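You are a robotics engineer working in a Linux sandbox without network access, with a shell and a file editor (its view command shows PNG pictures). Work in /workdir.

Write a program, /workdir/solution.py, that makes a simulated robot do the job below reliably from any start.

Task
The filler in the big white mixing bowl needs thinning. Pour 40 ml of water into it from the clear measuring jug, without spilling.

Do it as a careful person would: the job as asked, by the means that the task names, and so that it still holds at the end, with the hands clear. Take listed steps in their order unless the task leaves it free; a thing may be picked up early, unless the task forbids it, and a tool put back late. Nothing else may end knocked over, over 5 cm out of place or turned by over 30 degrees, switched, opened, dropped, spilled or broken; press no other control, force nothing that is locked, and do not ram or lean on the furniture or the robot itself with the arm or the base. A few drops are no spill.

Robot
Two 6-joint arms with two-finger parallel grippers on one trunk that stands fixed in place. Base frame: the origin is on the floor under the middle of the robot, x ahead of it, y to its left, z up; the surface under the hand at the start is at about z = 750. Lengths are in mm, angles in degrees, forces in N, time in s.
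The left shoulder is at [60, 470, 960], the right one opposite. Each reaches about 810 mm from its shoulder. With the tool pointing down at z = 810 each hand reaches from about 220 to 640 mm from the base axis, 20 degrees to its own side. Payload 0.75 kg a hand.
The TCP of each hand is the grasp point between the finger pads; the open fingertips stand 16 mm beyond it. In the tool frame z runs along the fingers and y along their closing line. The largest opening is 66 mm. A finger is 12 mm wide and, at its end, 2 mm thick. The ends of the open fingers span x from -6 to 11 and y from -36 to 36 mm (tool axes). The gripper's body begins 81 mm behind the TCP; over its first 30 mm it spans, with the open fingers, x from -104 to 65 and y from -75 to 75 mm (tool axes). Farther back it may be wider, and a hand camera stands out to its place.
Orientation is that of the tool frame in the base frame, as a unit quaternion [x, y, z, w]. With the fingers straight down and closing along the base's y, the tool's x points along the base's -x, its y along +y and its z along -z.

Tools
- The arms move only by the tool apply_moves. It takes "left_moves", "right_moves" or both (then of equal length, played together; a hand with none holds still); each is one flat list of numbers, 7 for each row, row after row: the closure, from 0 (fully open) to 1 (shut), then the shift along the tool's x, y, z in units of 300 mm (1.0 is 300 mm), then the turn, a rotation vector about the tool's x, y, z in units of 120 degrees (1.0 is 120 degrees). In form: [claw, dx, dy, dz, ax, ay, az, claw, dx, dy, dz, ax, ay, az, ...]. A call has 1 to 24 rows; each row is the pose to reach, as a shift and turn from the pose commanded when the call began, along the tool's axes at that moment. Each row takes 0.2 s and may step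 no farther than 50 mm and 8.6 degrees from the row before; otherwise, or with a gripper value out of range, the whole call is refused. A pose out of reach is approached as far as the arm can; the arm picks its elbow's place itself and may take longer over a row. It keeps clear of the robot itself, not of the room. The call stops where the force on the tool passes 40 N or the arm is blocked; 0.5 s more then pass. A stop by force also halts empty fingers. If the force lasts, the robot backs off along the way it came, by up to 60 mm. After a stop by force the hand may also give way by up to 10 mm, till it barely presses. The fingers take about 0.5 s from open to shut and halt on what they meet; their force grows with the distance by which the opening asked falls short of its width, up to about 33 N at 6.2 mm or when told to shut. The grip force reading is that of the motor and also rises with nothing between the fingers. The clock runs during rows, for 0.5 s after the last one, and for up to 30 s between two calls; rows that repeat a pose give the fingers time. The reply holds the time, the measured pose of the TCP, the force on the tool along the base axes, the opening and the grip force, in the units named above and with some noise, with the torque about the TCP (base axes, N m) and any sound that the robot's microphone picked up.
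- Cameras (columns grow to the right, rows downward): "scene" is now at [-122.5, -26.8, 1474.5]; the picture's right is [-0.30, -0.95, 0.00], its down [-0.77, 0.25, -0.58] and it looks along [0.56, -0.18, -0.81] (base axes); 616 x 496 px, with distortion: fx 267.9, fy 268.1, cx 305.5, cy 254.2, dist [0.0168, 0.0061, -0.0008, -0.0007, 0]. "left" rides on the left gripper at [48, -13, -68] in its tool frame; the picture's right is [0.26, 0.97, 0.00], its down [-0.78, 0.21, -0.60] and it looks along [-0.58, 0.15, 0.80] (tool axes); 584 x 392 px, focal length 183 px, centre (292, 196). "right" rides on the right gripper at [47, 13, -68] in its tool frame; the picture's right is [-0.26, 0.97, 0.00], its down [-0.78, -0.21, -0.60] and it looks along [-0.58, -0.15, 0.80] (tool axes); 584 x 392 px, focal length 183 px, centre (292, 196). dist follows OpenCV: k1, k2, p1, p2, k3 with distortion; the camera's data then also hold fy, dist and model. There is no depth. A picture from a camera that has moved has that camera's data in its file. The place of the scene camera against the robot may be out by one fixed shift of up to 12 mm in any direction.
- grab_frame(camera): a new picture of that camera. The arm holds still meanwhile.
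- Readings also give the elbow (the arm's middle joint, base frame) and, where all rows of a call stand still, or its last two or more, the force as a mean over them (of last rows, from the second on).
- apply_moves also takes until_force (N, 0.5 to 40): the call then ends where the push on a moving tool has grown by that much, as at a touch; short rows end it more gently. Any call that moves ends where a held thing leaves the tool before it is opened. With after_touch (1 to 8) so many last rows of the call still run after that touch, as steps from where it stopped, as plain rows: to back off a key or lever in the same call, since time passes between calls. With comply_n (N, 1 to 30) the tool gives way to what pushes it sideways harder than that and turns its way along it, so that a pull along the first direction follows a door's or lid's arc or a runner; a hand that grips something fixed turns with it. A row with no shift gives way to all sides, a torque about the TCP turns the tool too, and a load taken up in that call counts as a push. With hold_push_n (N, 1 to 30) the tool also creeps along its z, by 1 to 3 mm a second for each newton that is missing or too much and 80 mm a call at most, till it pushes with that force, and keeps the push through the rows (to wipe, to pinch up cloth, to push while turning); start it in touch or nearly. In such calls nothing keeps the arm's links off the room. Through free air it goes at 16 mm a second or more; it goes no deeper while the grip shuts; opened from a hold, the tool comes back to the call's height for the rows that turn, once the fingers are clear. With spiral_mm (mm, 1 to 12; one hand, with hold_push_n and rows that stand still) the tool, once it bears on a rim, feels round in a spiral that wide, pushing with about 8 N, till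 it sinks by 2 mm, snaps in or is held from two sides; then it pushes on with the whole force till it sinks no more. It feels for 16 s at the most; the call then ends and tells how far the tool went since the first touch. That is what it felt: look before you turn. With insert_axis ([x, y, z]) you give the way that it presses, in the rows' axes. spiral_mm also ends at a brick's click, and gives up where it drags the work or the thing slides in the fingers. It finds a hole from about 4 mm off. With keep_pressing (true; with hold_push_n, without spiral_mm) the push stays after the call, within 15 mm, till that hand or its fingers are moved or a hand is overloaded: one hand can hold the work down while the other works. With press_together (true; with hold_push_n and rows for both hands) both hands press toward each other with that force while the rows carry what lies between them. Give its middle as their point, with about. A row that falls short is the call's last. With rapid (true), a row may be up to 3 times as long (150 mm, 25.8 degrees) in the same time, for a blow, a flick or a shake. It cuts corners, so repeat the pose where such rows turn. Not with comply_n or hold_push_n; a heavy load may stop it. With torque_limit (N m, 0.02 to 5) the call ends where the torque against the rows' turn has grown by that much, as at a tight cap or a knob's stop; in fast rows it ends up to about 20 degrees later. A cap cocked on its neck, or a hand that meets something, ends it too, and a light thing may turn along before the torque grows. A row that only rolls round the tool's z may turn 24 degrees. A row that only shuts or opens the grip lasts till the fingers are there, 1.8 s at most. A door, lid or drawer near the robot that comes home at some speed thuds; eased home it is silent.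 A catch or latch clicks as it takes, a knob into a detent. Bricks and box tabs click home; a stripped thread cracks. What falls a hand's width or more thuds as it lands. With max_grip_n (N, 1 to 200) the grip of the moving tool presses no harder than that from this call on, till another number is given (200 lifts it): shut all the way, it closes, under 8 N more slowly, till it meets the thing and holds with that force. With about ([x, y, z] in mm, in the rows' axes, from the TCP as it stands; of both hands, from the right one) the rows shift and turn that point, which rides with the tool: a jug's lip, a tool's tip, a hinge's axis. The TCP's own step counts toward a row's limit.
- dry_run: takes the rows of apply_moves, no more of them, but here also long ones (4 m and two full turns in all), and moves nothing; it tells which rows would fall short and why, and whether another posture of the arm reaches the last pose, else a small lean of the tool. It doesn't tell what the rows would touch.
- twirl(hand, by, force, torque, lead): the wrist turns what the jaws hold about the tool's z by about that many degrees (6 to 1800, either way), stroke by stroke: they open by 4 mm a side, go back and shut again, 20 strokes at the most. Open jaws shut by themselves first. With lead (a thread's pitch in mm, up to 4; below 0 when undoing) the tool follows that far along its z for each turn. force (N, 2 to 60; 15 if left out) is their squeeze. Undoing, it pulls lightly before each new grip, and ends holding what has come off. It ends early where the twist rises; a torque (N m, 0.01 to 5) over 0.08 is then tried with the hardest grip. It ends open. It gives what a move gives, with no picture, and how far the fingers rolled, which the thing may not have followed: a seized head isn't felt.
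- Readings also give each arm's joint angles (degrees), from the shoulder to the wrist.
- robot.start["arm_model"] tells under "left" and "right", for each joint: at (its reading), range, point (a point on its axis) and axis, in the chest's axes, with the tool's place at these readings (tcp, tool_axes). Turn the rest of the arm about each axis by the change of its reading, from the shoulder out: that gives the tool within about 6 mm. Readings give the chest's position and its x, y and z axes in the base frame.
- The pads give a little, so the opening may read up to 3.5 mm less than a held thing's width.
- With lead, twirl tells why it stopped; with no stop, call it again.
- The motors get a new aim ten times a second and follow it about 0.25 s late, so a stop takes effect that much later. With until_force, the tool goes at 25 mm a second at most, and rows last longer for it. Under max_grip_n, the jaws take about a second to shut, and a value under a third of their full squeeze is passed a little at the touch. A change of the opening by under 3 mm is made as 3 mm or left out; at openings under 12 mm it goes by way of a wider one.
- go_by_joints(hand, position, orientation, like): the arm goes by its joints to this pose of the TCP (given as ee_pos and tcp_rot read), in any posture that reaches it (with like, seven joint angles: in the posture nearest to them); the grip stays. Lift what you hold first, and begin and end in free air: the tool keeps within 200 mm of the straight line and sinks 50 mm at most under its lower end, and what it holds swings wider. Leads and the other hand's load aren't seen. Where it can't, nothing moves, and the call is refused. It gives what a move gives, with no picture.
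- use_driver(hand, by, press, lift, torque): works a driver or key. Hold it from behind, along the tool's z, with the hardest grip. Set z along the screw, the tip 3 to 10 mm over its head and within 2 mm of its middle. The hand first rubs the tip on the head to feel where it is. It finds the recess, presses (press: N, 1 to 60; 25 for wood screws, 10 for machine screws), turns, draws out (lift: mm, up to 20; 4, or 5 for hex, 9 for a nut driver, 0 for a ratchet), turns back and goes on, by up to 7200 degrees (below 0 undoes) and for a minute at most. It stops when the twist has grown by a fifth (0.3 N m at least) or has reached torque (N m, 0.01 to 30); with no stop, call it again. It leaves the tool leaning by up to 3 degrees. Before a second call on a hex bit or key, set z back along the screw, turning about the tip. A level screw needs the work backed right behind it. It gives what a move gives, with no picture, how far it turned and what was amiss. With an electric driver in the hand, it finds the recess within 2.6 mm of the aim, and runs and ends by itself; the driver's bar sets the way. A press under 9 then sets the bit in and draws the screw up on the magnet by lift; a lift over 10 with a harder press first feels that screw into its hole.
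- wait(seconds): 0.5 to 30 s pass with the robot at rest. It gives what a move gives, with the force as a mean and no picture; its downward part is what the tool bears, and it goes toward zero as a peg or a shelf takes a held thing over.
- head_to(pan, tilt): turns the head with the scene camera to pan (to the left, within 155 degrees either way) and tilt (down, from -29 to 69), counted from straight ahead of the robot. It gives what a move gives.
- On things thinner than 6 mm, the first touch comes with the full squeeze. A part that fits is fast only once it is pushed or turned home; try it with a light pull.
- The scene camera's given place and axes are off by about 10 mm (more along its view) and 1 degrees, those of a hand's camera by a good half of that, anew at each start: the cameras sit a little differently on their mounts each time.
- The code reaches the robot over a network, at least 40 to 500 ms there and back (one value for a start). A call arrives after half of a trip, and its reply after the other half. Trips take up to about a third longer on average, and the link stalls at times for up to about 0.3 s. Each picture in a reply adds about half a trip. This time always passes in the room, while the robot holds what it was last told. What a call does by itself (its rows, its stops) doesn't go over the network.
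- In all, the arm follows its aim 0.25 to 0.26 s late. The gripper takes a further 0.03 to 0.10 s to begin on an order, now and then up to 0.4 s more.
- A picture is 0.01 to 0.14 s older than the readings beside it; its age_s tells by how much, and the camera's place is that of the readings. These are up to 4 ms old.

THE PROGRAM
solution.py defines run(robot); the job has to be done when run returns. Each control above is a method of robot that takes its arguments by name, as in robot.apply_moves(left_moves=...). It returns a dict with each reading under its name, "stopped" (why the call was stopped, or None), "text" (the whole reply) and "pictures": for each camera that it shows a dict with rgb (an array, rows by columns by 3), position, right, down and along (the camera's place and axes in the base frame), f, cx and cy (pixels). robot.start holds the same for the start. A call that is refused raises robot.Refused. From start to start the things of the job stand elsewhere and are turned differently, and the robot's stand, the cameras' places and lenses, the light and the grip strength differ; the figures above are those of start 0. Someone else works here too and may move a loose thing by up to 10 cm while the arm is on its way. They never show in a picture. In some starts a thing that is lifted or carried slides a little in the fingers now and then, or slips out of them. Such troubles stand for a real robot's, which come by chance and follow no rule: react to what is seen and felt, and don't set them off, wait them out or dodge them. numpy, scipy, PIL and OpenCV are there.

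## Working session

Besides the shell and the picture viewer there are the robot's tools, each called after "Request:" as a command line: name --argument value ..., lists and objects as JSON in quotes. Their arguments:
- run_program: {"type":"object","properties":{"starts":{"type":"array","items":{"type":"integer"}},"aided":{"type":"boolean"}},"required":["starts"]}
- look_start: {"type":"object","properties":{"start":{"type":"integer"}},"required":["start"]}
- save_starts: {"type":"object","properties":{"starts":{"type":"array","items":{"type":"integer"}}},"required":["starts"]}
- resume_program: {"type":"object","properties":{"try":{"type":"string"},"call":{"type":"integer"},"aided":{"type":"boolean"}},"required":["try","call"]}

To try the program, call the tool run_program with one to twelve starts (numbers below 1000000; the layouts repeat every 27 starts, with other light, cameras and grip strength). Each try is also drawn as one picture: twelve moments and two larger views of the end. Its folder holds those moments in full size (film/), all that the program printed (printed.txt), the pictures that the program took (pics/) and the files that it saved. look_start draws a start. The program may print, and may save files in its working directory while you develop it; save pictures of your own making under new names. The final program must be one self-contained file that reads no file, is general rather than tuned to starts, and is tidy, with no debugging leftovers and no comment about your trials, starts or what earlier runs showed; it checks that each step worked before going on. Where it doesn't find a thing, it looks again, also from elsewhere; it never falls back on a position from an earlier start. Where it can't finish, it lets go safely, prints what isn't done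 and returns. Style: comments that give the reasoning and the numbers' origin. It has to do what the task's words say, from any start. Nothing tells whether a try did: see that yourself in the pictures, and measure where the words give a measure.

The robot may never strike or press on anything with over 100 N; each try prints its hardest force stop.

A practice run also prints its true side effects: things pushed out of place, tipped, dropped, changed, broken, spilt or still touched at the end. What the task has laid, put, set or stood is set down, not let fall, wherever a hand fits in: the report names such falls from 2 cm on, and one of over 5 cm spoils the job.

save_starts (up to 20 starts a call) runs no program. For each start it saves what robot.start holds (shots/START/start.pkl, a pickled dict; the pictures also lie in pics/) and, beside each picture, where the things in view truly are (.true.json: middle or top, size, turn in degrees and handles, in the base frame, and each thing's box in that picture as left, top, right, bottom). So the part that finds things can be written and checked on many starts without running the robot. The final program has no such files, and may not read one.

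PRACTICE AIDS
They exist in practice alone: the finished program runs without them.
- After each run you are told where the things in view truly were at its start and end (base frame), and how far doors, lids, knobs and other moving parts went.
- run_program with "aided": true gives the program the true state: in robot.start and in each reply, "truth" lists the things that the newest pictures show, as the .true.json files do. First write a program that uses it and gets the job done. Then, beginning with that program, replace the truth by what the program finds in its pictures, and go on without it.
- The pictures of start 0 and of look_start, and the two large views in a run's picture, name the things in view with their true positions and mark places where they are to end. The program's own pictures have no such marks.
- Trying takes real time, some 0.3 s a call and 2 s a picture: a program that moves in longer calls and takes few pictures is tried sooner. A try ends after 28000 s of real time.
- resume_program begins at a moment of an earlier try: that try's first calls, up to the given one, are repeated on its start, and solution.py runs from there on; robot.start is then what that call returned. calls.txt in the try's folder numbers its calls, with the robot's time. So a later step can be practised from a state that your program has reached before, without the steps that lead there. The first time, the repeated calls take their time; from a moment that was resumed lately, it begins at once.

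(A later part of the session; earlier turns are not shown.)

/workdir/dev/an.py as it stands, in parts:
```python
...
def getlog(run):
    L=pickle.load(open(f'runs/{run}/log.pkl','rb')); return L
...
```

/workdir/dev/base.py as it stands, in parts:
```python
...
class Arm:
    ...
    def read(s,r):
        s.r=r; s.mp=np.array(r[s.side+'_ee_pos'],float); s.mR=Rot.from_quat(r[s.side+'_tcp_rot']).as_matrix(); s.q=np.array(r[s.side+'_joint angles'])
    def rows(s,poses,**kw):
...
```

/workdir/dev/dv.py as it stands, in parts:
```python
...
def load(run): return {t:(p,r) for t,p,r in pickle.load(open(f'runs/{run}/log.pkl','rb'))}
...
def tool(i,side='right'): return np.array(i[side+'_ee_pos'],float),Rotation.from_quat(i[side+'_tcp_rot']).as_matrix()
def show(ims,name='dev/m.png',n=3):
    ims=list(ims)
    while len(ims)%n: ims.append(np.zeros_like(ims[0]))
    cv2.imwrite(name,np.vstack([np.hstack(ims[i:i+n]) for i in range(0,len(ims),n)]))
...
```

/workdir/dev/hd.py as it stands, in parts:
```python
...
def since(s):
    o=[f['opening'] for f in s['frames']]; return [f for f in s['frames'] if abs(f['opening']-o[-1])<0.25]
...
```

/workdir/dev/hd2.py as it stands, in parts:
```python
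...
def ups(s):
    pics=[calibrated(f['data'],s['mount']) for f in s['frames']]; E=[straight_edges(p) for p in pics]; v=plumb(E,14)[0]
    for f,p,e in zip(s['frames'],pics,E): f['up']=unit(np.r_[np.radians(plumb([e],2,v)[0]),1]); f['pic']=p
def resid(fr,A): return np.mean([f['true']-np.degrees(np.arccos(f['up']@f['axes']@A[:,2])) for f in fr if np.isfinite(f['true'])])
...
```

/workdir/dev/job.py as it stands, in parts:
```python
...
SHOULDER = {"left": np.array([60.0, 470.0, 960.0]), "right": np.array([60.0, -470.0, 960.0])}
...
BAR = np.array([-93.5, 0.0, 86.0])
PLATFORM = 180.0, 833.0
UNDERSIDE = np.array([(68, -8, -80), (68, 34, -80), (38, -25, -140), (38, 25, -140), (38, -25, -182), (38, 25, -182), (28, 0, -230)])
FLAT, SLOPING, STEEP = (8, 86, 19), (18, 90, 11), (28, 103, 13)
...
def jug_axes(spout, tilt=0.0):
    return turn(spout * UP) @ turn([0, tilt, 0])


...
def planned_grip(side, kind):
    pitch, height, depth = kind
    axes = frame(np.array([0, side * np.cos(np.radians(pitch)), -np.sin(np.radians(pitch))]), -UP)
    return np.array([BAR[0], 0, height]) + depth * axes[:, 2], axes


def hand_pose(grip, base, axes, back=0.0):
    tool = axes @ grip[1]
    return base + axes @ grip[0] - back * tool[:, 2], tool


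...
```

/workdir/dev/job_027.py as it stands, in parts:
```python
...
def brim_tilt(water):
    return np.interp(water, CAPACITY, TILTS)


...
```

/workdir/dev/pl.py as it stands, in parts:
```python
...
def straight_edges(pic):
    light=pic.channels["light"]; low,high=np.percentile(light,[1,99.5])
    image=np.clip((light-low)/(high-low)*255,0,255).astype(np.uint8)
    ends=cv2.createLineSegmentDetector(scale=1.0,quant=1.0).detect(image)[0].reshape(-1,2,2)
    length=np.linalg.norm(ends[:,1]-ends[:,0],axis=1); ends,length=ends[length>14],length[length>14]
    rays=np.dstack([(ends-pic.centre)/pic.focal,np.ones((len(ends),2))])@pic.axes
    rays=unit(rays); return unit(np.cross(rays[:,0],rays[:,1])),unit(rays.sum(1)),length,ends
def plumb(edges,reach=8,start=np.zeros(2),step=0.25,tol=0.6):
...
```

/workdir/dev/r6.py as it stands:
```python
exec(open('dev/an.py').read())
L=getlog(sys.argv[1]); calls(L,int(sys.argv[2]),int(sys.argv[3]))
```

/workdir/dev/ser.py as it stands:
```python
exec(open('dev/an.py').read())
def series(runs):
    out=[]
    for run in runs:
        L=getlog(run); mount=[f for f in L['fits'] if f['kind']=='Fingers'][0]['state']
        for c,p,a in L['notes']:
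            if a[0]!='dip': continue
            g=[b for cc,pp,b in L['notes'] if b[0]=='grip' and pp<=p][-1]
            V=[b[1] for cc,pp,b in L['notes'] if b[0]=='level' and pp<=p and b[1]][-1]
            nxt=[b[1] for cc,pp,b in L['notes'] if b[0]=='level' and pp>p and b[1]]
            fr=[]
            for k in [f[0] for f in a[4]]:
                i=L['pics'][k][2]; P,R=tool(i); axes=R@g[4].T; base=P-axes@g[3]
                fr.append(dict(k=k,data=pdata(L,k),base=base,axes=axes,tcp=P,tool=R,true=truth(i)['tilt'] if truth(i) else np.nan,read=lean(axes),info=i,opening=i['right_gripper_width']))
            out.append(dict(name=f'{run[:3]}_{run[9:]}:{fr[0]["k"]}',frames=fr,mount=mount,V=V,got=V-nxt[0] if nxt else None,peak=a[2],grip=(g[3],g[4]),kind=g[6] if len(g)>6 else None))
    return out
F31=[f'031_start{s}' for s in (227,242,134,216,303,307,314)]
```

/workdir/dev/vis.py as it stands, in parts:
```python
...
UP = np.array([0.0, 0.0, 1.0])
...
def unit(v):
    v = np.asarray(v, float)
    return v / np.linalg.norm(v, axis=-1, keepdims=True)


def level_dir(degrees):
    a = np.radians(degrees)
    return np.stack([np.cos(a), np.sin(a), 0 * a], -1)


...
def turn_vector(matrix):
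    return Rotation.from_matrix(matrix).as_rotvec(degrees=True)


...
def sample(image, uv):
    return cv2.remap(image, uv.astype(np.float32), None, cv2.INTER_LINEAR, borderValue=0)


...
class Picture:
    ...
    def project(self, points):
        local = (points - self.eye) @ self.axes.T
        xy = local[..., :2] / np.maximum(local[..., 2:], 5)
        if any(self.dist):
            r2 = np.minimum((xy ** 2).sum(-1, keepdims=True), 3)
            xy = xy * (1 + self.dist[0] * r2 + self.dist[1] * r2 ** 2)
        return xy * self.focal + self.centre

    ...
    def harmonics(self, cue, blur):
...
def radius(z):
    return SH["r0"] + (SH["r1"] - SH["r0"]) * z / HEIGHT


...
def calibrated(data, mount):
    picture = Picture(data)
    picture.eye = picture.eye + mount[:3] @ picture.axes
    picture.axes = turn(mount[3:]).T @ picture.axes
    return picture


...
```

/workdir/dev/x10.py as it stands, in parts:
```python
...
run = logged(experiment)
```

View /workdir/dev/m.png

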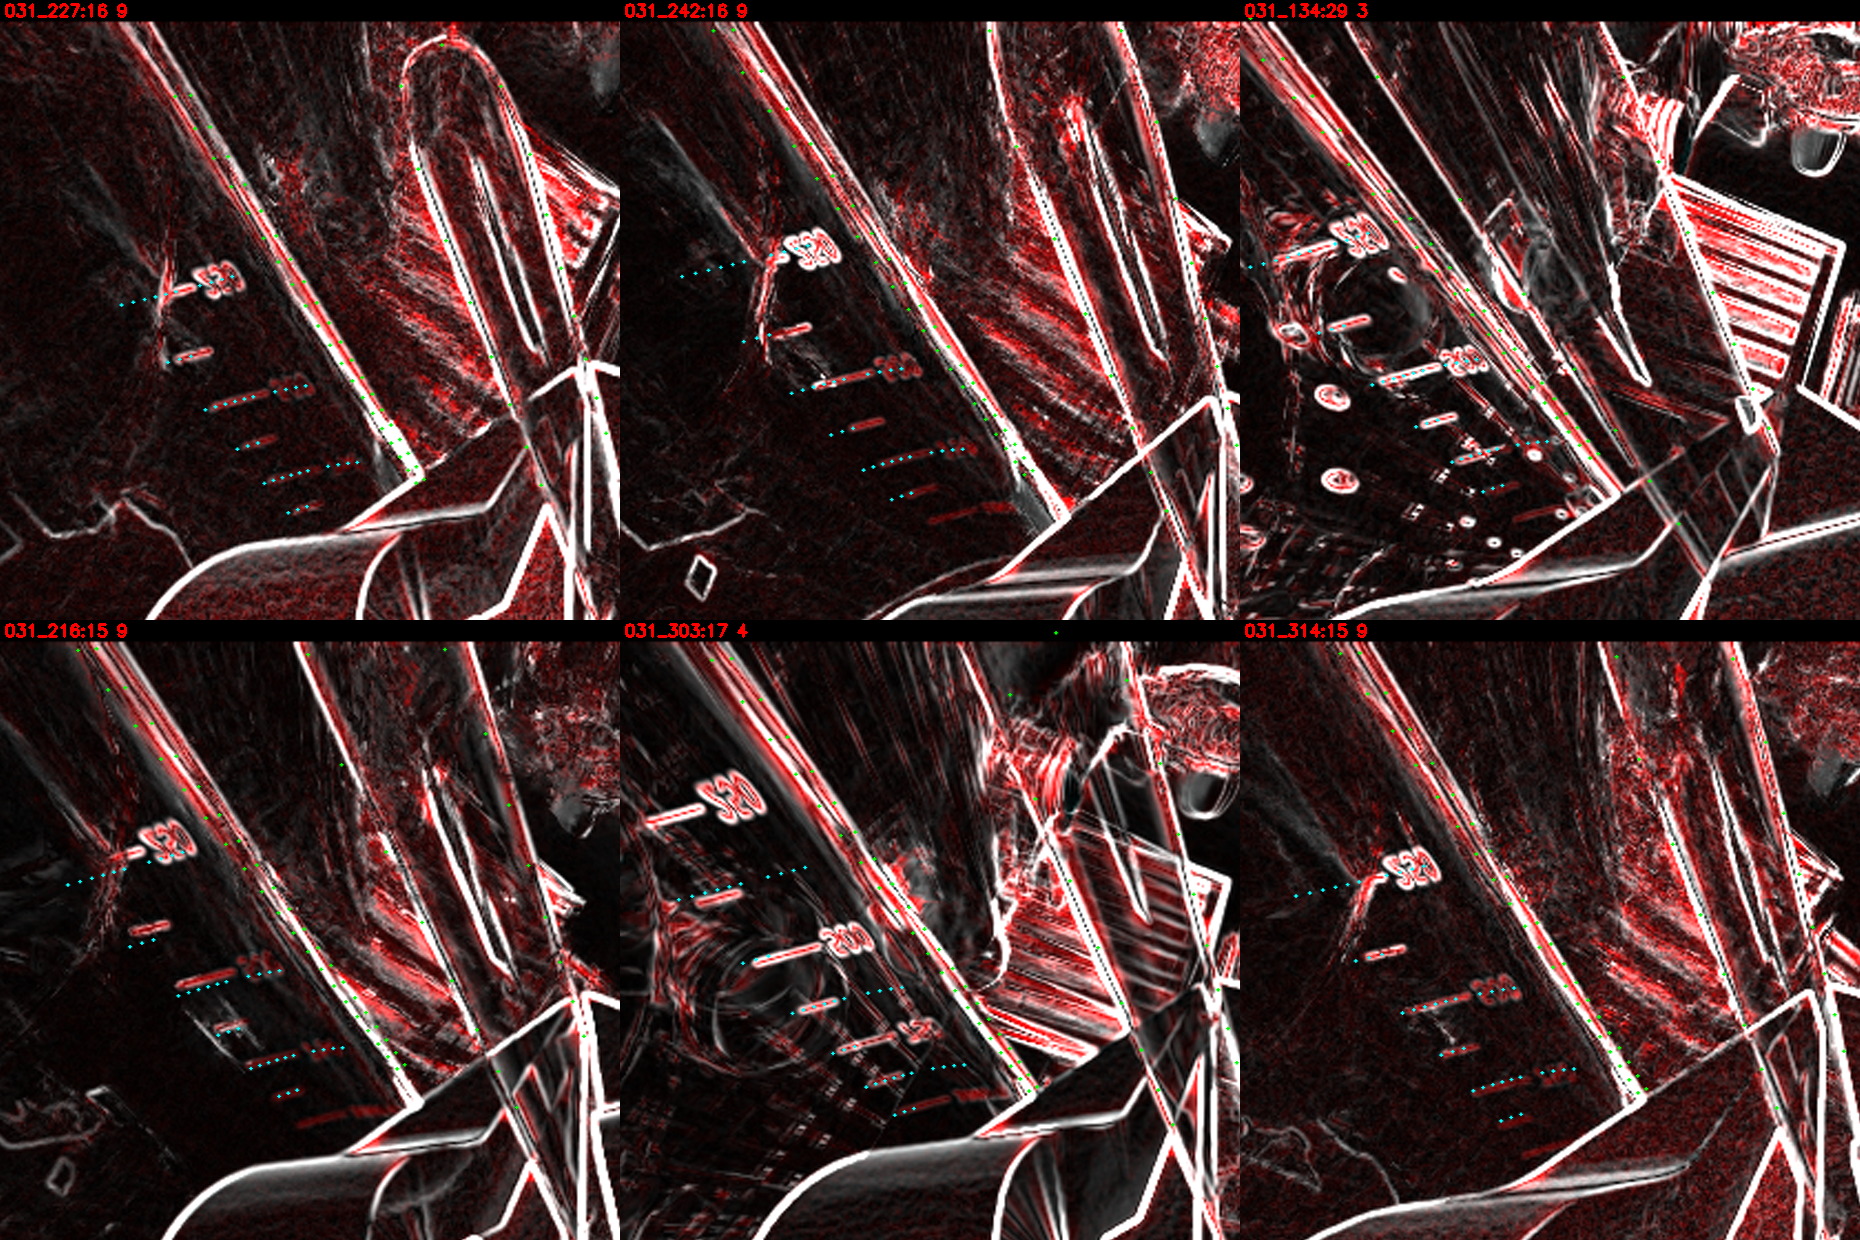

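```bash
cd /workdir; cat > dev/hd3.py <<'E'
exec(open('dev/hd2.py').read().split("\nif __"+"name__")[0])
from scipy.ndimage import maximum_filter
def sweep(pics,f,az,inc,el):
    """score of planes through the eye: azimuth az (from +y toward +x), inclination inc, over elevations el"""
    A,I,E=np.meshgrid(np.radians(az),np.radians(inc),np.radians(el),indexing='ij')
    m=np.stack([np.sin(A),np.cos(A),0*A],-1); side=np.stack([np.cos(A),-np.sin(A),0*A],-1)
    d=np.cos(I)[...,None]*UP+np.sin(I)[...,None]*side
    p=pics[-1]; P=lambda e:p.project(p.eye+100*(np.cos(e)[...,None]*m+np.sin(e)[...,None]*d)@f['axes'].T)
    uv=P(E); run=P(E+0.01)-uv; ang=np.arctan2(run[...,0],-run[...,1]); sh=uv.shape[:-1]
    tot=0
    for k in (0,1,2):
        im=np.mean([q.harmonics('line',0)[k][1] for q in pics],0); kk=pics[0].harmonics('line',0)[k][0]
        v=sample(im,uv.reshape(-1,sh[-1],2)).reshape(*sh,2); tot=tot+v[...,0]*np.cos(kk*ang)+v[...,1]*np.sin(kk*ang)
    return tot.mean(-1),uv
if __name__=='__main__':
    S=series(F31); ims=[]; out=[]
    for n,s in enumerate(S):
        if n==3: continue
        ups(s); fr=since(s); pics=[x['pic'] for x in fr]; az=np.arange(-8,50,.15); inc=np.arange(-10,10,.25)
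        sc,uv=sweep(pics,fr[-1],az,inc,np.linspace(-25,25,60))
        pk=np.argwhere((sc==maximum_filter(sc,(5,15)))&(sc>0.3))
        sag=resid(fr,np.eye(3)); print(s['name'],len(fr),'sag %.1f'%sag,' '.join(f'{az[i]:.1f}/{inc[j]:.2f}({sc[i,j]*100:.0f})' for i,j in pk))
        im=cv2.resize(np.clip(sc.T*400,0,255).astype(np.uint8),None,fx=2,fy=2); ims.append(im)
        if n==0: print(uv[[50,150,300],40][:,[0,-1]].round())
    show(ims,n=2)
E
python dev/hd3.py
```

```text
031_227:16 9 sag 1.9 6.3/-0.25(38) 7.2/1.00(32) 18.0/-0.50(34) 18.9/-0.50(33) 34.6/-2.50(43) 35.8/-3.25(41)
[[[270. -47.]
  [318. 182.]]

 [[201. -25.]
  [276. 193.]]

 [[ 76. -13.]
  [211. 221.]]]
031_227:31 9 sag 1.0 6.7/-1.50(41) 7.8/-0.50(35) 20.1/-2.00(40) 21.0/-1.75(41) 35.5/-4.25(47) 36.9/-4.50(42)
031_242:16 9 sag 1.5 5.1/-1.00(34) 19.3/-2.25(31) 20.1/-2.00(36) 35.4/-4.50(44) 36.7/-5.25(39) 36.7/-0.75(31)
031_134:29 3 sag 0.8 17.5/-2.25(45) 18.4/-2.00(34) 37.0/-4.00(43) 40.3/-6.00(46) 41.2/-8.50(39) 41.7/-6.50(49) 42.3/-4.75(32)
031_216:15 9 sag 2.1 8.7/-0.75(38) 23.4/-2.25(35) 24.3/-1.75(44) 36.0/-4.50(38) 36.7/-3.75(39) 37.0/-6.25(37)
031_216:30 9 sag 2.3 7.9/-1.00(39) 20.2/-2.50(32) 21.0/-2.25(38) 36.3/-5.25(37) 37.0/-4.50(39) 37.3/-7.00(38)
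031_303:17 4 sag 2.6 5.2/0.25(39) 6.4/-2.25(39) 19.5/-2.25(39) 20.2/-2.50(41) 36.3/-6.25(42) 37.0/-8.75(32) 37.2/-3.50(37) 37.6/-6.75(43) 38.2/-9.75(37)
031_303:32 8 sag 2.8 4.9/1.25(35) 6.1/-1.25(35) 18.1/-0.75(36) 18.9/-0.50(36) 35.2/-3.25(37) 36.1/-2.50(37) 36.4/-7.50(31) 37.2/-1.25(30)
031_307:16 9 sag 1.9 8.8/-0.25(35) 22.0/-0.75(31) 35.7/-3.50(39) 36.4/-5.75(31) 36.6/-2.50(34)
031_307:31 5 sag 1.7 10.8/-2.25(42) 28.8/-4.00(34) 29.5/-3.75(48) 36.9/-6.50(45) 37.8/-4.00(31) 38.7/-9.75(36)
031_314:15 9 sag 1.4 6.6/-0.25(41) 19.2/-0.75(33) 19.9/-0.50(35) 36.7/-2.50(38) 38.2/-2.50(37)
031_314:30 9 sag 1.4 7.0/-0.75(39) 21.1/-1.25(32) 22.0/-0.75(34) 37.2/-3.00(39) 38.7/-3.25(38)
```

View /workdir/dev/m.png

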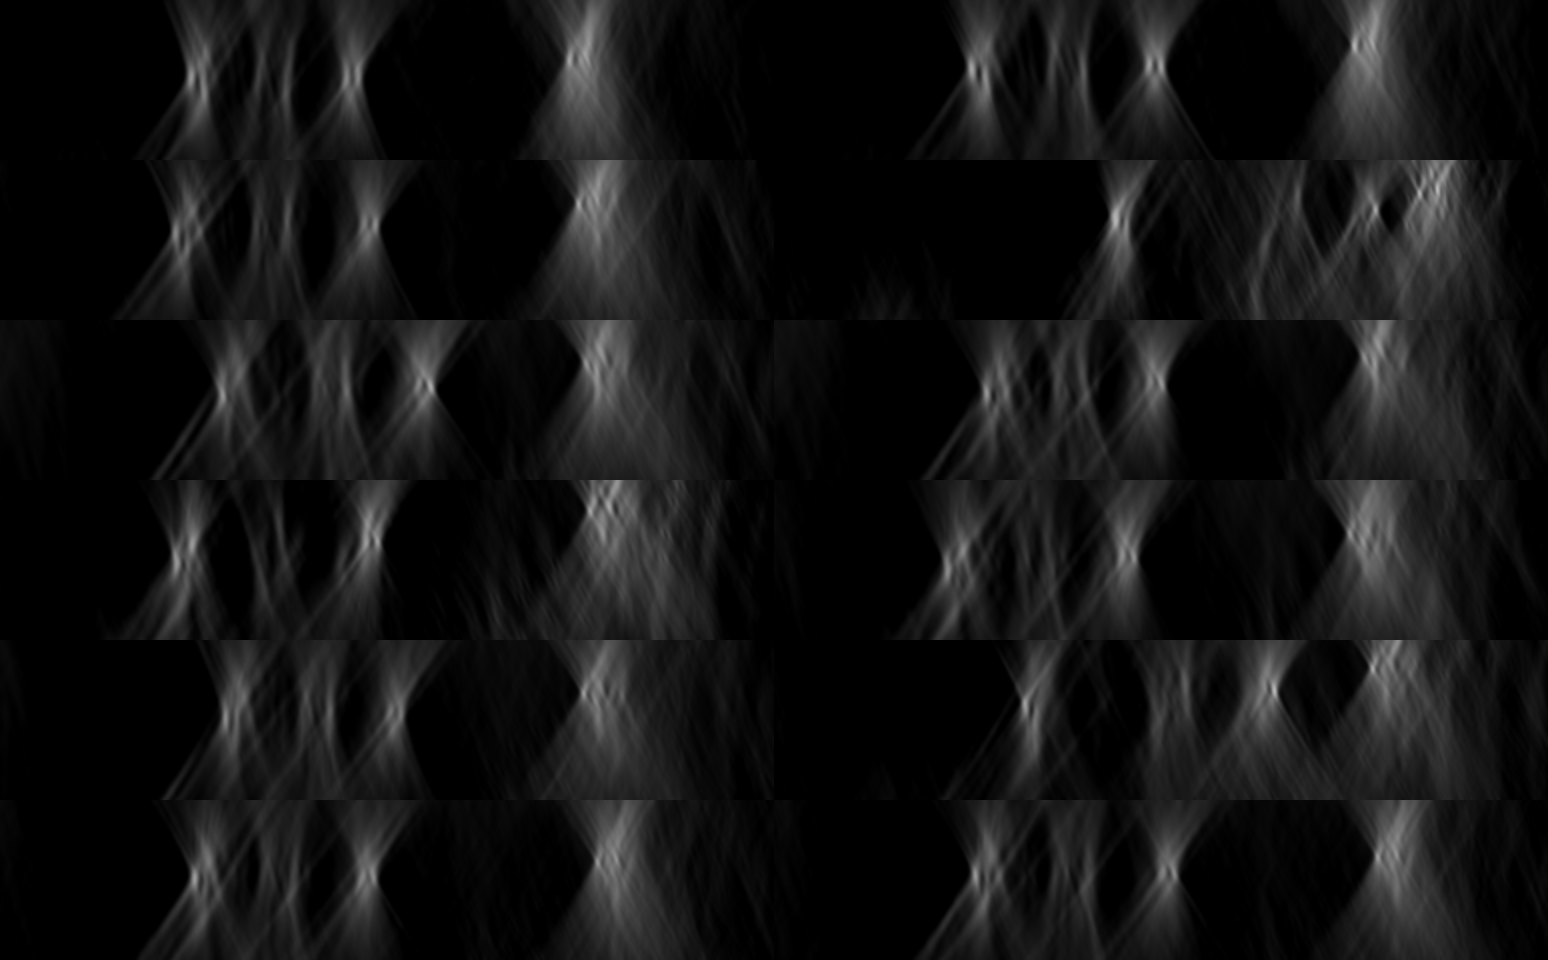

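```bash
cd /workdir; cat > dev/hd4.py <<'E'
exec(open('dev/hd3.py').read().split("\nif __"+"name__")[0])
from scipy.ndimage import gaussian_filter1d
if __name__=='__main__':
    S=series(F31+[f'029_start{s}' for s in (134,216,227,242,307,314,4)]+[f'027_start{s}' for s in (216,218,220,221,223,224,227,231,232,237,239,242)]); keep=[]
    for n,s in enumerate(S):
        if n==3: continue
        ups(s); fr=since(s); G=planned_grip(1,FLAT if n<13 else (28,76,0))[1]; A=s['grip'][1]@G.T
        print(s['name'],len(fr),fr[-1]['opening'],'V %.0f'%s['V'],'measured %.2f planned %.2f'%(resid(fr,np.eye(3)),resid(fr,A)),turn_vector(A),s['mount'],'got',s['got'] and round(s['got'],1))
        for f in s['frames']: del f['pic']
    pickle.dump([{**s,'frames':[{k:v for k,v in f.items() if k!='data'} for f in s['frames']]} for s in S],open('dev/ups.pkl','wb'))
E
python dev/hd4.py
```

```text
Traceback (most recent call last):
  File "/workdir/dev/hd4.py", line 4, in <module>
    S=series(F31+[f'029_start{s}' for s in (134,216,227,242,307,314,4)]+[f'027_start{s}' for s in (216,218,220,221,223,224,227,231,232,237,239,242)]); keep=[]
  File "<string>", line 5, in series
  File "<string>", line 5, in getlog
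FileNotFoundError: [Errno 2] No such file or directory: 'runs/027_start218/log.pkl'
```

```bash
cd /workdir; ls runs/027_*/log.pkl; cat >> dev/ser.py <<'E'
F29=[f'029_start{s}' for s in (134,216,227,242,307,314,4)]
F27=[p.split('/')[1] for p in sorted(glob.glob('runs/027_*/log.pkl'))]
E
sed -i 's/S=series(F31+.*; keep=\[\]/S=series(F31+F29+F27)/' dev/hd4.py; python dev/hd4.py
```

```text
runs/027_start216/log.pkl
runs/027_start220/log.pkl
runs/027_start227/log.pkl
runs/027_start231/log.pkl
runs/027_start237/log.pkl
runs/027_start239/log.pkl
runs/027_start242/log.pkl
031_227:16 9 3.1 V 239 measured 1.92 planned 2.76 [-0.3 -0.8  0.1] [-0.7  2.4  1.  -0.  -0.2  0.9] got None
031_227:31 9 2.6 V 239 measured 1.04 planned 2.77 [ 0.3 -1.7  0.1] [-0.7  2.4  1.  -0.  -0.2  0.9] got None
031_242:16 9 2.4 V 251 measured 1.51 planned 2.68 [ 0.2 -1.2  0.2] [-3.7 -4.1 -1.6  0.  -0.  -0.2] got None
031_134:29 3 2.3 V 224 measured 0.85 planned 2.43 [ 0.4 -1.6  0.4] [ 7.2 -2.2  1.9  0.1  0.3  0.5] got None
031_216:15 9 2.2 V 240 measured 2.08 planned 2.83 [ 0.  -0.8  0.1] [ 0.   1.2 -1.5  0.1  0.1  0.3] got None
031_216:30 9 3.1 V 240 measured 2.26 planned 2.85 [ 0.3 -0.6  0.1] [ 0.   1.2 -1.5  0.1  0.1  0.3] got None
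031_303:17 4 2.4 V 184 measured 2.63 planned 2.97 [-0.1 -0.3 -0.1] [-1.9  3.4  2.5  0.1  0.1  0.2] got None
031_303:32 8 2.7 V 184 measured 2.77 planned 2.92 [-0.  -0.1 -0.2] [-1.9  3.4  2.5  0.1  0.1  0.2] got None
031_307:16 9 2.8 V 201 measured 1.90 planned 2.68 [ 0.1 -0.8  0.1] [ 0.7  0.5 -3.1  0.1  0.1  0.3] got None
031_307:31 5 1.6 V 201 measured 1.66 planned 2.52 [ 0.2 -0.9  0.3] [ 0.7  0.5 -3.1  0.1  0.1  0.3] got None
031_314:15 9 3.9 V 251 measured 1.45 planned 2.71 [ 0.2 -1.3 -0. ] [-0.4  0.3  8.8  0.  -0.1  0.1] got None
031_314:30 9 3.1 V 251 measured 1.36 planned 2.72 [ 0.2 -1.4  0.1] [-0.4  0.3  8.8  0.  -0.1  0.1] got None
029_134:16 9 4.2 V 209 measured 4.16 planned 4.17 [-0.1 -0.  -0.1] [ 7.2 -2.3  1.8  0.1  0.3  0.4] got 24.5
029_134:38 8 8.0 V 184 measured 5.27 planned 5.67 [ 0.3 -0.4 -0.1] [ 7.2 -2.3  1.8  0.1  0.3  0.4] got 7.4
029_134:60 8 5.3 V 177 measured 4.41 planned 4.64 [-0.1 -0.2 -0.1] [ 7.2 -2.3  1.8  0.1  0.3  0.4] got 5.2
029_216:18 9 9.5 V 240 measured 3.30 planned 3.22 [-0.2  0.1 -0.1] [ 0.1  1.2 -1.6  0.1  0.1  0.3] got 25.3
029_216:41 8 6.4 V 215 measured 5.77 planned 5.47 [ 0.   0.3 -0.1] [ 0.1  1.2 -1.6  0.1  0.1  0.3] got 10.8
029_216:63 9 9.5 V 204 measured 4.45 planned 4.34 [0.2 0.1 0.2] [ 0.1  1.2 -1.6  0.1  0.1  0.3] got 15.8
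029_227:18 8 8.7 V 238 measured 6.56 planned 6.72 [-0.1 -0.2  0.1] [-0.9  2.4  1.1 -0.  -0.1  0.9] got 23.0
029_227:39 9 8.1 V 215 measured 1.32 planned 7.20 [ 1.3 -5.9  1.2] [-0.9  2.4  1.1 -0.  -0.1  0.9] got 5.0
029_227:61 8 6.8 V 210 measured 5.08 planned 5.30 [ 0.1 -0.2  0.2] [-0.9  2.4  1.1 -0.  -0.1  0.9] got 9.8
029_242:17 8 9.2 V 250 measured 6.72 planned 6.59 [-0.1  0.1  0.2] [-4.1 -4.  -1.6  0.1 -0.1 -0.2] got 23.8
029_242:38 9 8.1 V 226 measured -1.01 planned 4.73 [ 1.3 -5.8  0.7] [-4.1 -4.  -1.6  0.1 -0.1 -0.2] got 9.7
029_242:59 8 6.3 V 217 measured 4.82 planned 5.03 [-0.2 -0.2  0. ] [-4.1 -4.  -1.6  0.1 -0.1 -0.2] got 7.8
029_307:18 9 9.4 V 202 measured 3.49 planned 3.68 [ 0.1 -0.2 -0.1] [ 0.7  0.5 -3.   0.1  0.   0.3] got 16.3
029_307:41 9 9.4 V 186 measured 5.88 planned 5.70 [0.  0.2 0.2] [ 0.7  0.5 -3.   0.1  0.   0.3] got 9.3
029_307:63 9 9.4 V 176 measured 5.43 planned 5.23 [-0.1  0.2 -0. ] [ 0.7  0.5 -3.   0.1  0.   0.3] got 7.8
029_314:17 9 8.6 V 251 measured 0.58 planned 6.16 [ 0.8 -5.6  1.2] [-0.3  0.4  8.7  0.1 -0.1  0.2] got 27.1
029_4:18 8 5.8 V 234 measured 5.09 planned 4.77 [-0.2  0.3  0.3] [-3.3 -2.2 -7.  -0.1 -0.1 -0.2] got 27.1
029_4:39 8 8.6 V 207 measured 6.89 planned 6.56 [ 0.5  0.3 -0.2] [-3.3 -2.2 -7.  -0.1 -0.1 -0.2] got 9.3
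029_4:59 8 9.2 V 197 measured 6.45 planned 6.42 [0.  0.  0.2] [-3.3 -2.2 -7.  -0.1 -0.1 -0.2] got 2.3
027_216:16 7 8.7 V 238 measured 4.03 planned 4.35 [ 0.1 -0.3 -0.1] [-0.3  1.5 -1.2  0.1  0.   0.4] got 33.3
027_216:38 9 9.5 V 204 measured 2.46 planned 2.90 [ 0.2 -0.4  0.1] [-0.3  1.5 -1.2  0.1  0.   0.4] got 33.3
027_220:16 7 8.8 V 250 measured 8.09 planned 6.98 [0.1 1.1 0.3] [-0.6  1.2 11.9  0.4 -0.1  0.8] got 37.5
027_227:23 7 8.0 V 228 measured 4.92 planned 5.47 [ 0.1 -0.5 -0.6] [-0.1  2.1  1.1 -0.  -0.1  0.9] got 29.0
027_227:43 7 8.2 V 199 measured 3.01 planned 3.21 [-0.  -0.2  0.2] [-0.1  2.1  1.1 -0.  -0.1  0.9] got 10.7
027_231:17 9 9.5 V 221 measured 2.84 planned 3.21 [ 0.1 -0.4 -0.1] [-3.9 -0.9 -5.1  0.1 -0.2 -0.1] got 23.1
027_231:38 9 9.5 V 198 measured 3.33 planned 3.49 [-0.  -0.2 -0.1] [-3.9 -0.9 -5.1  0.1 -0.2 -0.1] got 7.1
027_231:60 9 9.5 V 191 measured 2.72 planned 3.23 [-0.1 -0.5 -0.2] [-3.9 -0.9 -5.1  0.1 -0.2 -0.1] got 5.9
027_237:15 8 8.4 V 213 measured 3.20 planned 3.87 [ 0.2 -0.7 -0.2] [ 2.4 -0.6 -6.6  0.   0.1  0.4] got 27.6
027_237:35 8 8.0 V 185 measured 4.65 planned 4.88 [-0.  -0.2 -0.3] [ 2.4 -0.6 -6.6  0.   0.1  0.4] got 9.6
027_239:15 8 8.4 V 226 measured 4.61 planned 5.25 [ 0.3 -0.7 -0.2] [-4.4 -6.8  3.9  0.3 -0.   0.9] got 34.0
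027_239:35 8 8.7 V 192 measured 3.76 planned 4.70 [-0.  -0.9 -0.1] [-4.4 -6.8  3.9  0.3 -0.   0.9] got 2.9
027_242:17 8 8.7 V 250 measured 3.64 planned 4.42 [-0.  -0.8 -0. ] [-3.7 -4.  -1.7  0.  -0.  -0.2] got 29.2
027_242:37 7 6.1 V 221 measured 3.62 planned 4.25 [ 0.1 -0.6 -0.3] [-3.7 -4.  -1.7  0.  -0.  -0.2] got 8.7
```

```bash
cd /workdir; cat > dev/y3.py <<'E'
exec(open('dev/an.py').read())
S=pickle.load(open('dev/ups.pkl','rb')); rows=[]
for s in S:
    if s['got'] is None: continue
    o=s['frames'][-1]['opening']; fr=[f for f in s['frames'] if abs(f['opening']-o)<.25]
    t=lambda f,up: np.degrees(np.arccos(up@f['axes'][:,2]))
    res=np.mean([f['true']-t(f,f['up']) for f in fr[-6:]]); up=unit(np.mean([f['up'] for f in fr[-3:]],0))
    last=t(fr[-1],up)+res; ex=last+s['peak']-brim_tilt(s['V']); rows.append((ex,s['got'],s['V'],s['peak'],last-brim_tilt(s['V']),s['name']))
for r in sorted(rows): print('%.2f %.1f V%.0f peak %.1f from %.1f %s'%r)
E
python dev/y3.py; python - <<'E'
exec(open('/workdir/dev/an.py').read())
print([(v,round(float(brim_tilt(v)),2)) for v in (140,160,180,200,220,240,260,280)])
E
grep -n "def pour" -A22 dev/job_027.py | sed -n '/def pour(/,$p'
```

```text
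1.95 2.3 V197 peak 4.4 from -2.4 029_4:59
2.47 15.8 V204 peak 4.5 from -2.0 029_216:63
2.74 7.8 V217 peak 5.1 from -2.4 029_242:59
2.75 33.3 V204 peak 5.1 from -2.4 027_216:38
2.90 2.9 V192 peak 5.1 from -2.2 027_239:35
3.26 9.3 V207 peak 5.6 from -2.3 029_4:39
3.31 5.2 V177 peak 5.2 from -1.9 029_134:60
3.49 9.7 V226 peak 5.9 from -2.4 029_242:38
3.51 5.9 V191 peak 5.6 from -2.0 027_231:60
3.55 7.8 V176 peak 6.1 from -2.6 029_307:63
3.65 5.0 V215 peak 5.1 from -1.5 029_227:39
3.66 7.4 V184 peak 5.6 from -1.9 029_134:38
3.71 9.8 V210 peak 5.6 from -1.9 029_227:61
3.87 10.7 V199 peak 5.9 from -2.1 027_227:43
3.93 8.7 V221 peak 6.3 from -2.4 027_242:37
4.00 7.1 V198 peak 5.8 from -1.7 027_231:38
4.02 10.8 V215 peak 5.5 from -1.5 029_216:41
4.10 9.3 V186 peak 6.1 from -2.0 029_307:41
4.49 9.6 V185 peak 6.0 from -1.5 027_237:35
4.77 16.3 V202 peak 6.7 from -1.9 029_307:18
5.16 23.8 V250 peak 7.0 from -1.8 029_242:17
5.20 23.0 V238 peak 7.3 from -2.1 029_227:18
5.34 27.1 V251 peak 7.6 from -2.3 029_314:17
5.35 24.5 V209 peak 7.4 from -2.1 029_134:16
5.37 25.3 V240 peak 7.2 from -1.8 029_216:18
5.43 27.1 V234 peak 7.5 from -2.0 029_4:18
5.60 27.6 V213 peak 7.6 from -2.0 027_237:15
5.63 29.2 V250 peak 7.6 from -2.0 027_242:17
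5.65 23.1 V221 peak 7.6 from -2.0 027_231:17
5.79 29.0 V228 peak 8.2 from -2.4 027_227:23
5.81 33.3 V238 peak 8.0 from -2.2 027_216:16
6.25 37.5 V250 peak 8.5 from -2.3 027_220:16
6.30 34.0 V226 peak 8.3 from -2.0 027_239:15
[(140, 67.49), (160, 66.29), (180, 65.14), (200, 64.03), (220, 62.97), (240, 61.95), (260, 60.95), (280, 59.99)]
418:    def pour(self, water):
419-        arm, brim = self.right, brim_tilt(water)
420-        self.over_bowl(brim - 26)
421-        self.frames = []
422-        for step in range(5):
423-            arm.go(*self.pour_pose(brim - 24 + 2 * step, 80 - 20 * step), step=10, swing=1, rounds=0)
424-            self.snap()
425-        for short in (12, 8.5, 5, 2):
426-            missing = brim - short - self.lead(water) - self.tilt()
427-            if missing > 1:
428-                self.tip([*ramp(0, missing, 0.8), missing])
429-                self.snap()
430-        base, axes = self.jug()
431-        if np.linalg.norm((base + axes @ LIP - self.bowl)[:2]) > 70:
432-            raise Trouble("the spout does not reach far enough over the bowl")
433-        peak = brim + self.excess() - self.lead(water) - self.tilt()
434-        self.dipped = True
435-        self.tip([*ramp(0, peak, 1), *[peak] * 3, *ramp(peak, -6, 1.5)])
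436-        self.after(peak)
437-
438-    def do(self):
439-        water = self.measure()
440-        for _ in range(ROUNDS):
```

```bash
cd /workdir; python dev/r6.py 031_start4 6 28; python - <<'E'
exec(open('dev/an.py').read())
for s in (227,4,242,134,216,303,307,314):
    L=getlog(f'031_start{s}')
    for c,p,a in L['notes']:
        if a[0]=='grip':
            G=planned_grip(a[1],a[6]); print(s,a[1],a[2],a[6],(a[3]-G[0])@G[1],turn_vector(G[1].T@a[4]))
E
```

```text
7 apply 15 [ 226.7 -134.9  995.8] [ 74.  -7. 115. -24.  56.  57.] [ -2. -12.  -3.] 30.1 
8 apply 19 [ 201.1 -144.   906.8] [ 94.   5. 143. -94.  55. 143.] [2. 4. 7.] 30.1 
10 apply 22 [ 246.5 -104.3  882.4] [  84.   15.  136. -108.   50.  148.] [ -2. -11.   4.] 30.1 
11 apply 23 [ 247.  -102.3  881.3] [  83.   15.  136. -107.   49.  147.] [-2. -9. -0.] 30.1 
13 apply 26 [275.1 -88.1 867.3] [  79.   20.  131. -111.   47.  149.] [ -3. -11.   6.] 30.1 
14 apply 27 [282.1 -83.4 863.3] [  78.   21.  130. -113.   47.  150.] [ -5. -12.   5.] 29.9 
15 apply 29 [292.1 -77.8 857.5] [  76.   23.  128. -115.   46.  151.] [ -6. -11.   6.] 29.9 
16 apply 30 [293.2 -77.9 857.2] [  76.   23.  128. -115.   46.  150.] [ -5. -11.   7.] 9.7 
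17 apply 32 [292.3 -81.3 870. ] [  76.   20.  128. -109.   44.  144.] [ -0.   3. -15.] 9.7 
18 apply 35 [ 291.   -76.4 1015.4] [ 76.   0. 119. -76.  42. 101.] [  1.  -1. -13.] 9.5 
19 apply 39 [ 493.1  -17.8 1101.1] [46. 19. 76. -0. 25.  2.] [-16. -16. -12.] 9.5 
20 apply 44 [ 276.1 -232.2 1033. ] [  17.    3.  113.   56.   96. -124.] [16.  8. -5.] 9.5 
21 apply 46 [ 274.4 -233.5  937.3] [  17.   13.  121.   55.   85. -140.] [ 3. -0.  3.] 9.5 
22 apply 48 [ 274.  -233.3  907.6] [  17.   18.  122.   56.   82. -145.] [ 3. -1.  3.] 9.5 
23 apply 51 [ 275.2 -231.3  867.7] [  17.   24.  122.   58.   79. -152.] [ 3.  1. -4.] 9.5 stopped in row 11 (right hand): the force on the t
24 apply 52 [ 275.  -231.2  867.4] [  17.   24.  122.   58.   79. -152.] [-3. -0. -2.] 9.5 stopped in row 3 (right hand): the force on the to
26 apply 54 [ 275.  -231.3  867.3] [  17.   24.  122.   58.   79. -152.] [ 7.  2. -2.] 30.4 
27 apply 56 [ 307.5 -272.3  873.8] [   9.   26.  117.   51.   84. -151.] [-13.  -1.   3.] 30.4 
28 apply 58 [ 313.6 -278.2  991.2] [   8.   12.  111.   51.   99. -134.] [-3. -0. -9.] 30.4 
227 1 5.0 (18, 90, 11) [-1.4 -1.   0.8] [ 0.  -0.2 -0.6]
227 1 3.1 (8, 86, 19) [1.2 0.3 2. ] [ 0.   0.3 -0.8]
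227 1 2.6 (8, 86, 19) [-1.3 -1.1 -0.6] [ 0.1 -0.3 -1.7]
4 1 9.5 (28, 103, 13) [-0.9 -1.2  0.3] [-0.1  0.1 -0.3]
4 1 3.8 (8, 86, 19) [-1.9 -2.5  1.5] [-0.2  0.1 -0.6]
242 -1 5.5 (18, 90, 11) [-1.9  0.7 -0.1] [ 0.1 -0.1  0.3]
242 1 3.8 (8, 86, 19) [-2.1 -1.1  0.8] [-0.  -0.2 -1.2]
242 1 4.1 (8, 86, 19) [-0.6 -0.4  0.3] [-0. -0. -1.]
134 -1 6.1 (18, 90, 11) [-1.1  0.4 -0.9] [ 0.1 -0.1  0.4]
134 1 9.9 (8, 86, 19) [-11.7  -0.9 -25.3] [ 0.   8.5 -0.8]
134 1 3.8 (8, 86, 19) [-1.8 -0.3 -1.5] [-0.2 -0.4 -1.6]
216 1 5.9 (18, 90, 11) [0.2 0.3 1.6] [-0.1 -0.3 -0.9]
216 1 2.8 (8, 86, 19) [-1.1 -1.2  1. ] [-0.  -0.  -0.8]
216 1 3.6 (8, 86, 19) [-1.2 -0.3 -0.9] [ 0.  -0.3 -0.6]
303 1 6.1 (18, 90, 11) [-1.2  1.5  0.1] [-0.3 -0.4 -0.3]
303 1 3.1 (8, 86, 19) [ 0.  -1.3  0.4] [ 0.1  0.1 -0.3]
303 1 4.1 (8, 86, 19) [ 1.8 -1.   0.4] [ 0.2  0.  -0.1]
307 1 5.1 (18, 90, 11) [-2.2  1.1 -0. ] [ 0.1 -0.5 -0.7]
307 1 3.2 (8, 86, 19) [1.9 0.4 1. ] [ 0.  -0.1 -0.8]
307 1 3.2 (8, 86, 19) [-0.6 -0.6 -0. ] [-0.1 -0.2 -0.9]
314 1 6.5 (18, 90, 11) [-1.1 -0.1 -1.5] [ 0.1 -0.3 -0.5]
314 1 3.9 (8, 86, 19) [-0.6 -1.5  0.3] [ 0.2 -0.2 -1.2]
314 1 3.1 (8, 86, 19) [ 0.  -0.7 -0.6] [ 0.1 -0.2 -1.4]
```

```bash
cd /workdir; cat > dev/k1.py <<'E'
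exec(open('dev/an.py').read())
def clear(tcp,tool):
    p=tcp+UNDERSIDE@tool.T; m=p[:,0]<PLATFORM[0]+15
    return (p[m,2]-PLATFORM[1]).min() if m.any() else 99
for kind in ((8,86,19),(12,88,15),(18,90,11),(18,96,13),(20,96,12),(22,96,11),(24,98,11),(28,103,13)):
    out=[]
    for n in range(27):
        T={}
        for f in glob.glob(f'shots/{n}/pics/*.true.json'):
            d=json.load(open(f)); d=d if isinstance(d,list) else d.get('things',d)
            for t in d: T[t['name']]=t
        j=T['measuring jug']; base=np.array(j['centre'])-11.5*level_dir(j['yaw']); base[2]=750; ax=jug_axes(j['yaw']+180)
        side=1 if ax[:, 1] @ (base + ax @ BAR - SHOULDER['right']) > 0 else -1
        out.append(clear(*hand_pose(planned_grip(side,kind),base,ax,10)))
    # gap between rail and jug
    gp,ga=planned_grip(1,kind); P=gp+np.array([(x,y,z) for x in np.linspace(-35,20,12) for y in np.linspace(-75,75,31) for z in(-75,-85,-103)])@ga.T
    gap=np.hypot((np.hypot(P[:,0],P[:,1])-radius(P[:,2].clip(0,145))).clip(0),(P[:,2]-145).clip(0)).min()
    print(kind,'rail gap %.1f'%gap,' '.join(f'{n}:{c:.0f}' for n,c in enumerate(out) if c<15))
E
python dev/k1.py
```

```text
(8, 86, 19) rail gap 0.0 0:-16 1:-16 2:-11 3:-11 4:-54 5:-11 6:-16 7:-11 8:-11 9:-11 10:-16 12:-16 13:6 16:-11 17:-16 18:-16 19:-11 20:-16 22:6 23:6 24:-11 25:6 26:-16
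(12, 88, 15) rail gap 0.0 0:-4 1:-46 2:-4 3:5 4:-46 5:5 6:-4 7:-4 8:5 9:5 10:-4 12:-4 16:5 17:-4 18:-4 19:-4 20:-4 24:5 26:-4
(18, 90, 11) rail gap 0.0 0:14 1:-33 2:14 4:-33 6:14 7:14 10:14 12:14 17:14 18:-33 19:14 20:14 26:14
(18, 96, 13) rail gap 0.0 1:-28 4:-28 18:-28
(20, 96, 12) rail gap 0.0 1:-24 4:-24 10:-24 18:-24
(22, 96, 11) rail gap 0.0 1:-20 4:-20 10:-20 18:-20
(24, 98, 11) rail gap 0.0 1:-15 4:-15 6:-15 10:-15 18:-15
(28, 103, 13) rail gap 0.0 1:-4 4:-4 6:-4 10:-4 18:-4
```

```bash
cd /workdir; python dev/r6.py 031_start242 19 26; python dev/r6.py 031_start307 21 28; python - <<'E'
exec(open('dev/an.py').read())
L=getlog('031_start307'); print([c[2]['text'][:420] for c in L['calls'][23:25] if 'text' in c[2]])
E
cat > dev/pl2.py <<'E'
exec(open('dev/pl.py').read().split("\nif __"+"name__")[0])
U={s['name']:s for s in pickle.load(open('dev/ups.pkl','rb'))}; D=[]
for s in series(F31+F29[:3]):
    if s['name'] not in U: continue
    for f,g in list(zip(s['frames'],U[s['name']]['frames']))[3:]:
        t0=time.process_time(); e=straight_edges(calibrated(f['data'],s['mount'])); v,C,votes,_,_=plumb([e],16,step=.4); d=v-np.degrees(g['up'][:2]); ax=f['axes']
        D.append((d@unit(np.cross(ax[:,1],UP))[:2],d@unit(ax[:2,1]),votes,time.process_time()-t0))
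D=np.array(D); print(len(D),np.abs(D[:,:2]).max(0),np.percentile(D[:,2],[0,5,50]),D[:,3].mean())
E
python dev/pl2.py
```

```text
20 apply 48 [ 289.1 -139.1  915.4] [ 75.  44.  77. -49. 113. 138.] [0. 1. 1.] 5.5 
21 apply 50 [ 289.2 -139.3  886.1] [ 75.  47.  78. -48. 111. 141.] [-1.  1.  1.] 5.5 
22 apply 52 [ 289.1 -140.8  863.7] [ 75.  50.  78. -47. 109. 142.] [ 1.  4. -6.] 5.5 stopped in row 6 (right hand): the force on the to
23 apply 53 [ 288.1 -141.2  862.6] [ 75.  50.  78. -47. 109. 142.] [-1. -5. -0.] 5.5 stopped in row 3 (right hand): the force on the to
25 apply 56 [ 287.9 -141.1  862.2] [ 75.  50.  78. -47. 109. 141.] [-1. -1.  0.] 30.4 
26 apply 58 [261.5 -94.2 871.4] [ 80.  56.  63. -47. 117. 138.] [ -4. -20.   4.] 30.5 
22 apply 52 [ 273.6 -119.8  912.4] [  32.   28.  110.   71.   82. -137.] [3. 0. 1.] 4.1 
23 apply 54 [ 272.8 -120.3  882.8] [  32.   32.  110.   71.   81. -141.] [3. 2. 2.] 4.1 
24 apply 56 [ 271.8 -121.6  864.8] [  31.   35.  110.   72.   80. -143.] [ 0.  1. -5.] 4.1 stopped in row 5 (right hand): the force on the to
25 apply 57 [ 271.2 -122.4  862.8] [  31.   35.  110.   71.   80. -142.] [-2. -1. -1.] 4.1 stopped in row 2 (right hand): the force on the to
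27 apply 59 [ 271.3 -122.4  862.6] [  31.   35.  110.   71.   80. -142.] [ 0. -1. -2.] 29.9 
28 apply 61 [ 307.2 -162.2  871.8] [  24.   35.  107.   66.   85. -143.] [-12.  -3.   5.] 30.1 
['time: 55.9\nleft_ee_pos: [328.7, 380.5, 1090.0]\nleft_tcp_rot: [-0.002, 1.0, -0.005, -0.003]\nleft_wrist_force: [3.9, -1.7, 5.1]\nleft_torque: [0.16, 0.42, 0.06]\nleft_gripper_width: 66.0\nleft_grasp_force: 0.0\nleft_joint angles: [17.9, -14.1, 0.0, 99.4, 0.7, 94.9, 18.1]\nleft_elbow: [46.0, 475.0, 1265.0]\nright_ee_pos: [271.8, -121.6, 864.8]\nright_tcp_rot: [0.733, -0.349, -0.534, -0.235]\nright_wrist_force: [0.3, 0.8, -4.6]\n', 'time: 57.1\nleft_ee_pos: [328.6, 380.5, 1089.9]\nleft_tcp_rot: [-0.002, 1.0, -0.005, -0.003]\nleft_wrist_force: [3.4, -2.5, 5.3]\nleft_torque: [0.11, 0.4, 0.02]\nleft_gripper_width: 66.0\nleft_grasp_force: 0.1\nleft_joint angles: [17.9, -14.1, 0.0, 99.5, 0.7, 94.8, 18.1]\nleft_elbow: [46.0, 475.0, 1265.0]\nright_ee_pos: [271.2, -122.4, 862.8]\nright_tcp_rot: [0.731, -0.355, -0.536, -0.229]\nright_wrist_force: [-2.1, -1.3, -1.2]']Traceback (most recent call last):
  File "/workdir/dev/pl2.py", line 6, in <module>
    t0=time.process_time(); e=straight_edges(calibrated(f['data'],s['mount'])); v,C,votes,_,_=plumb([e],16,step=.4); d=v-np.degrees(g['up'][:2]); ax=f['axes']
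                                                                                                                                    ~^^^^^^
KeyError: 'up'
```

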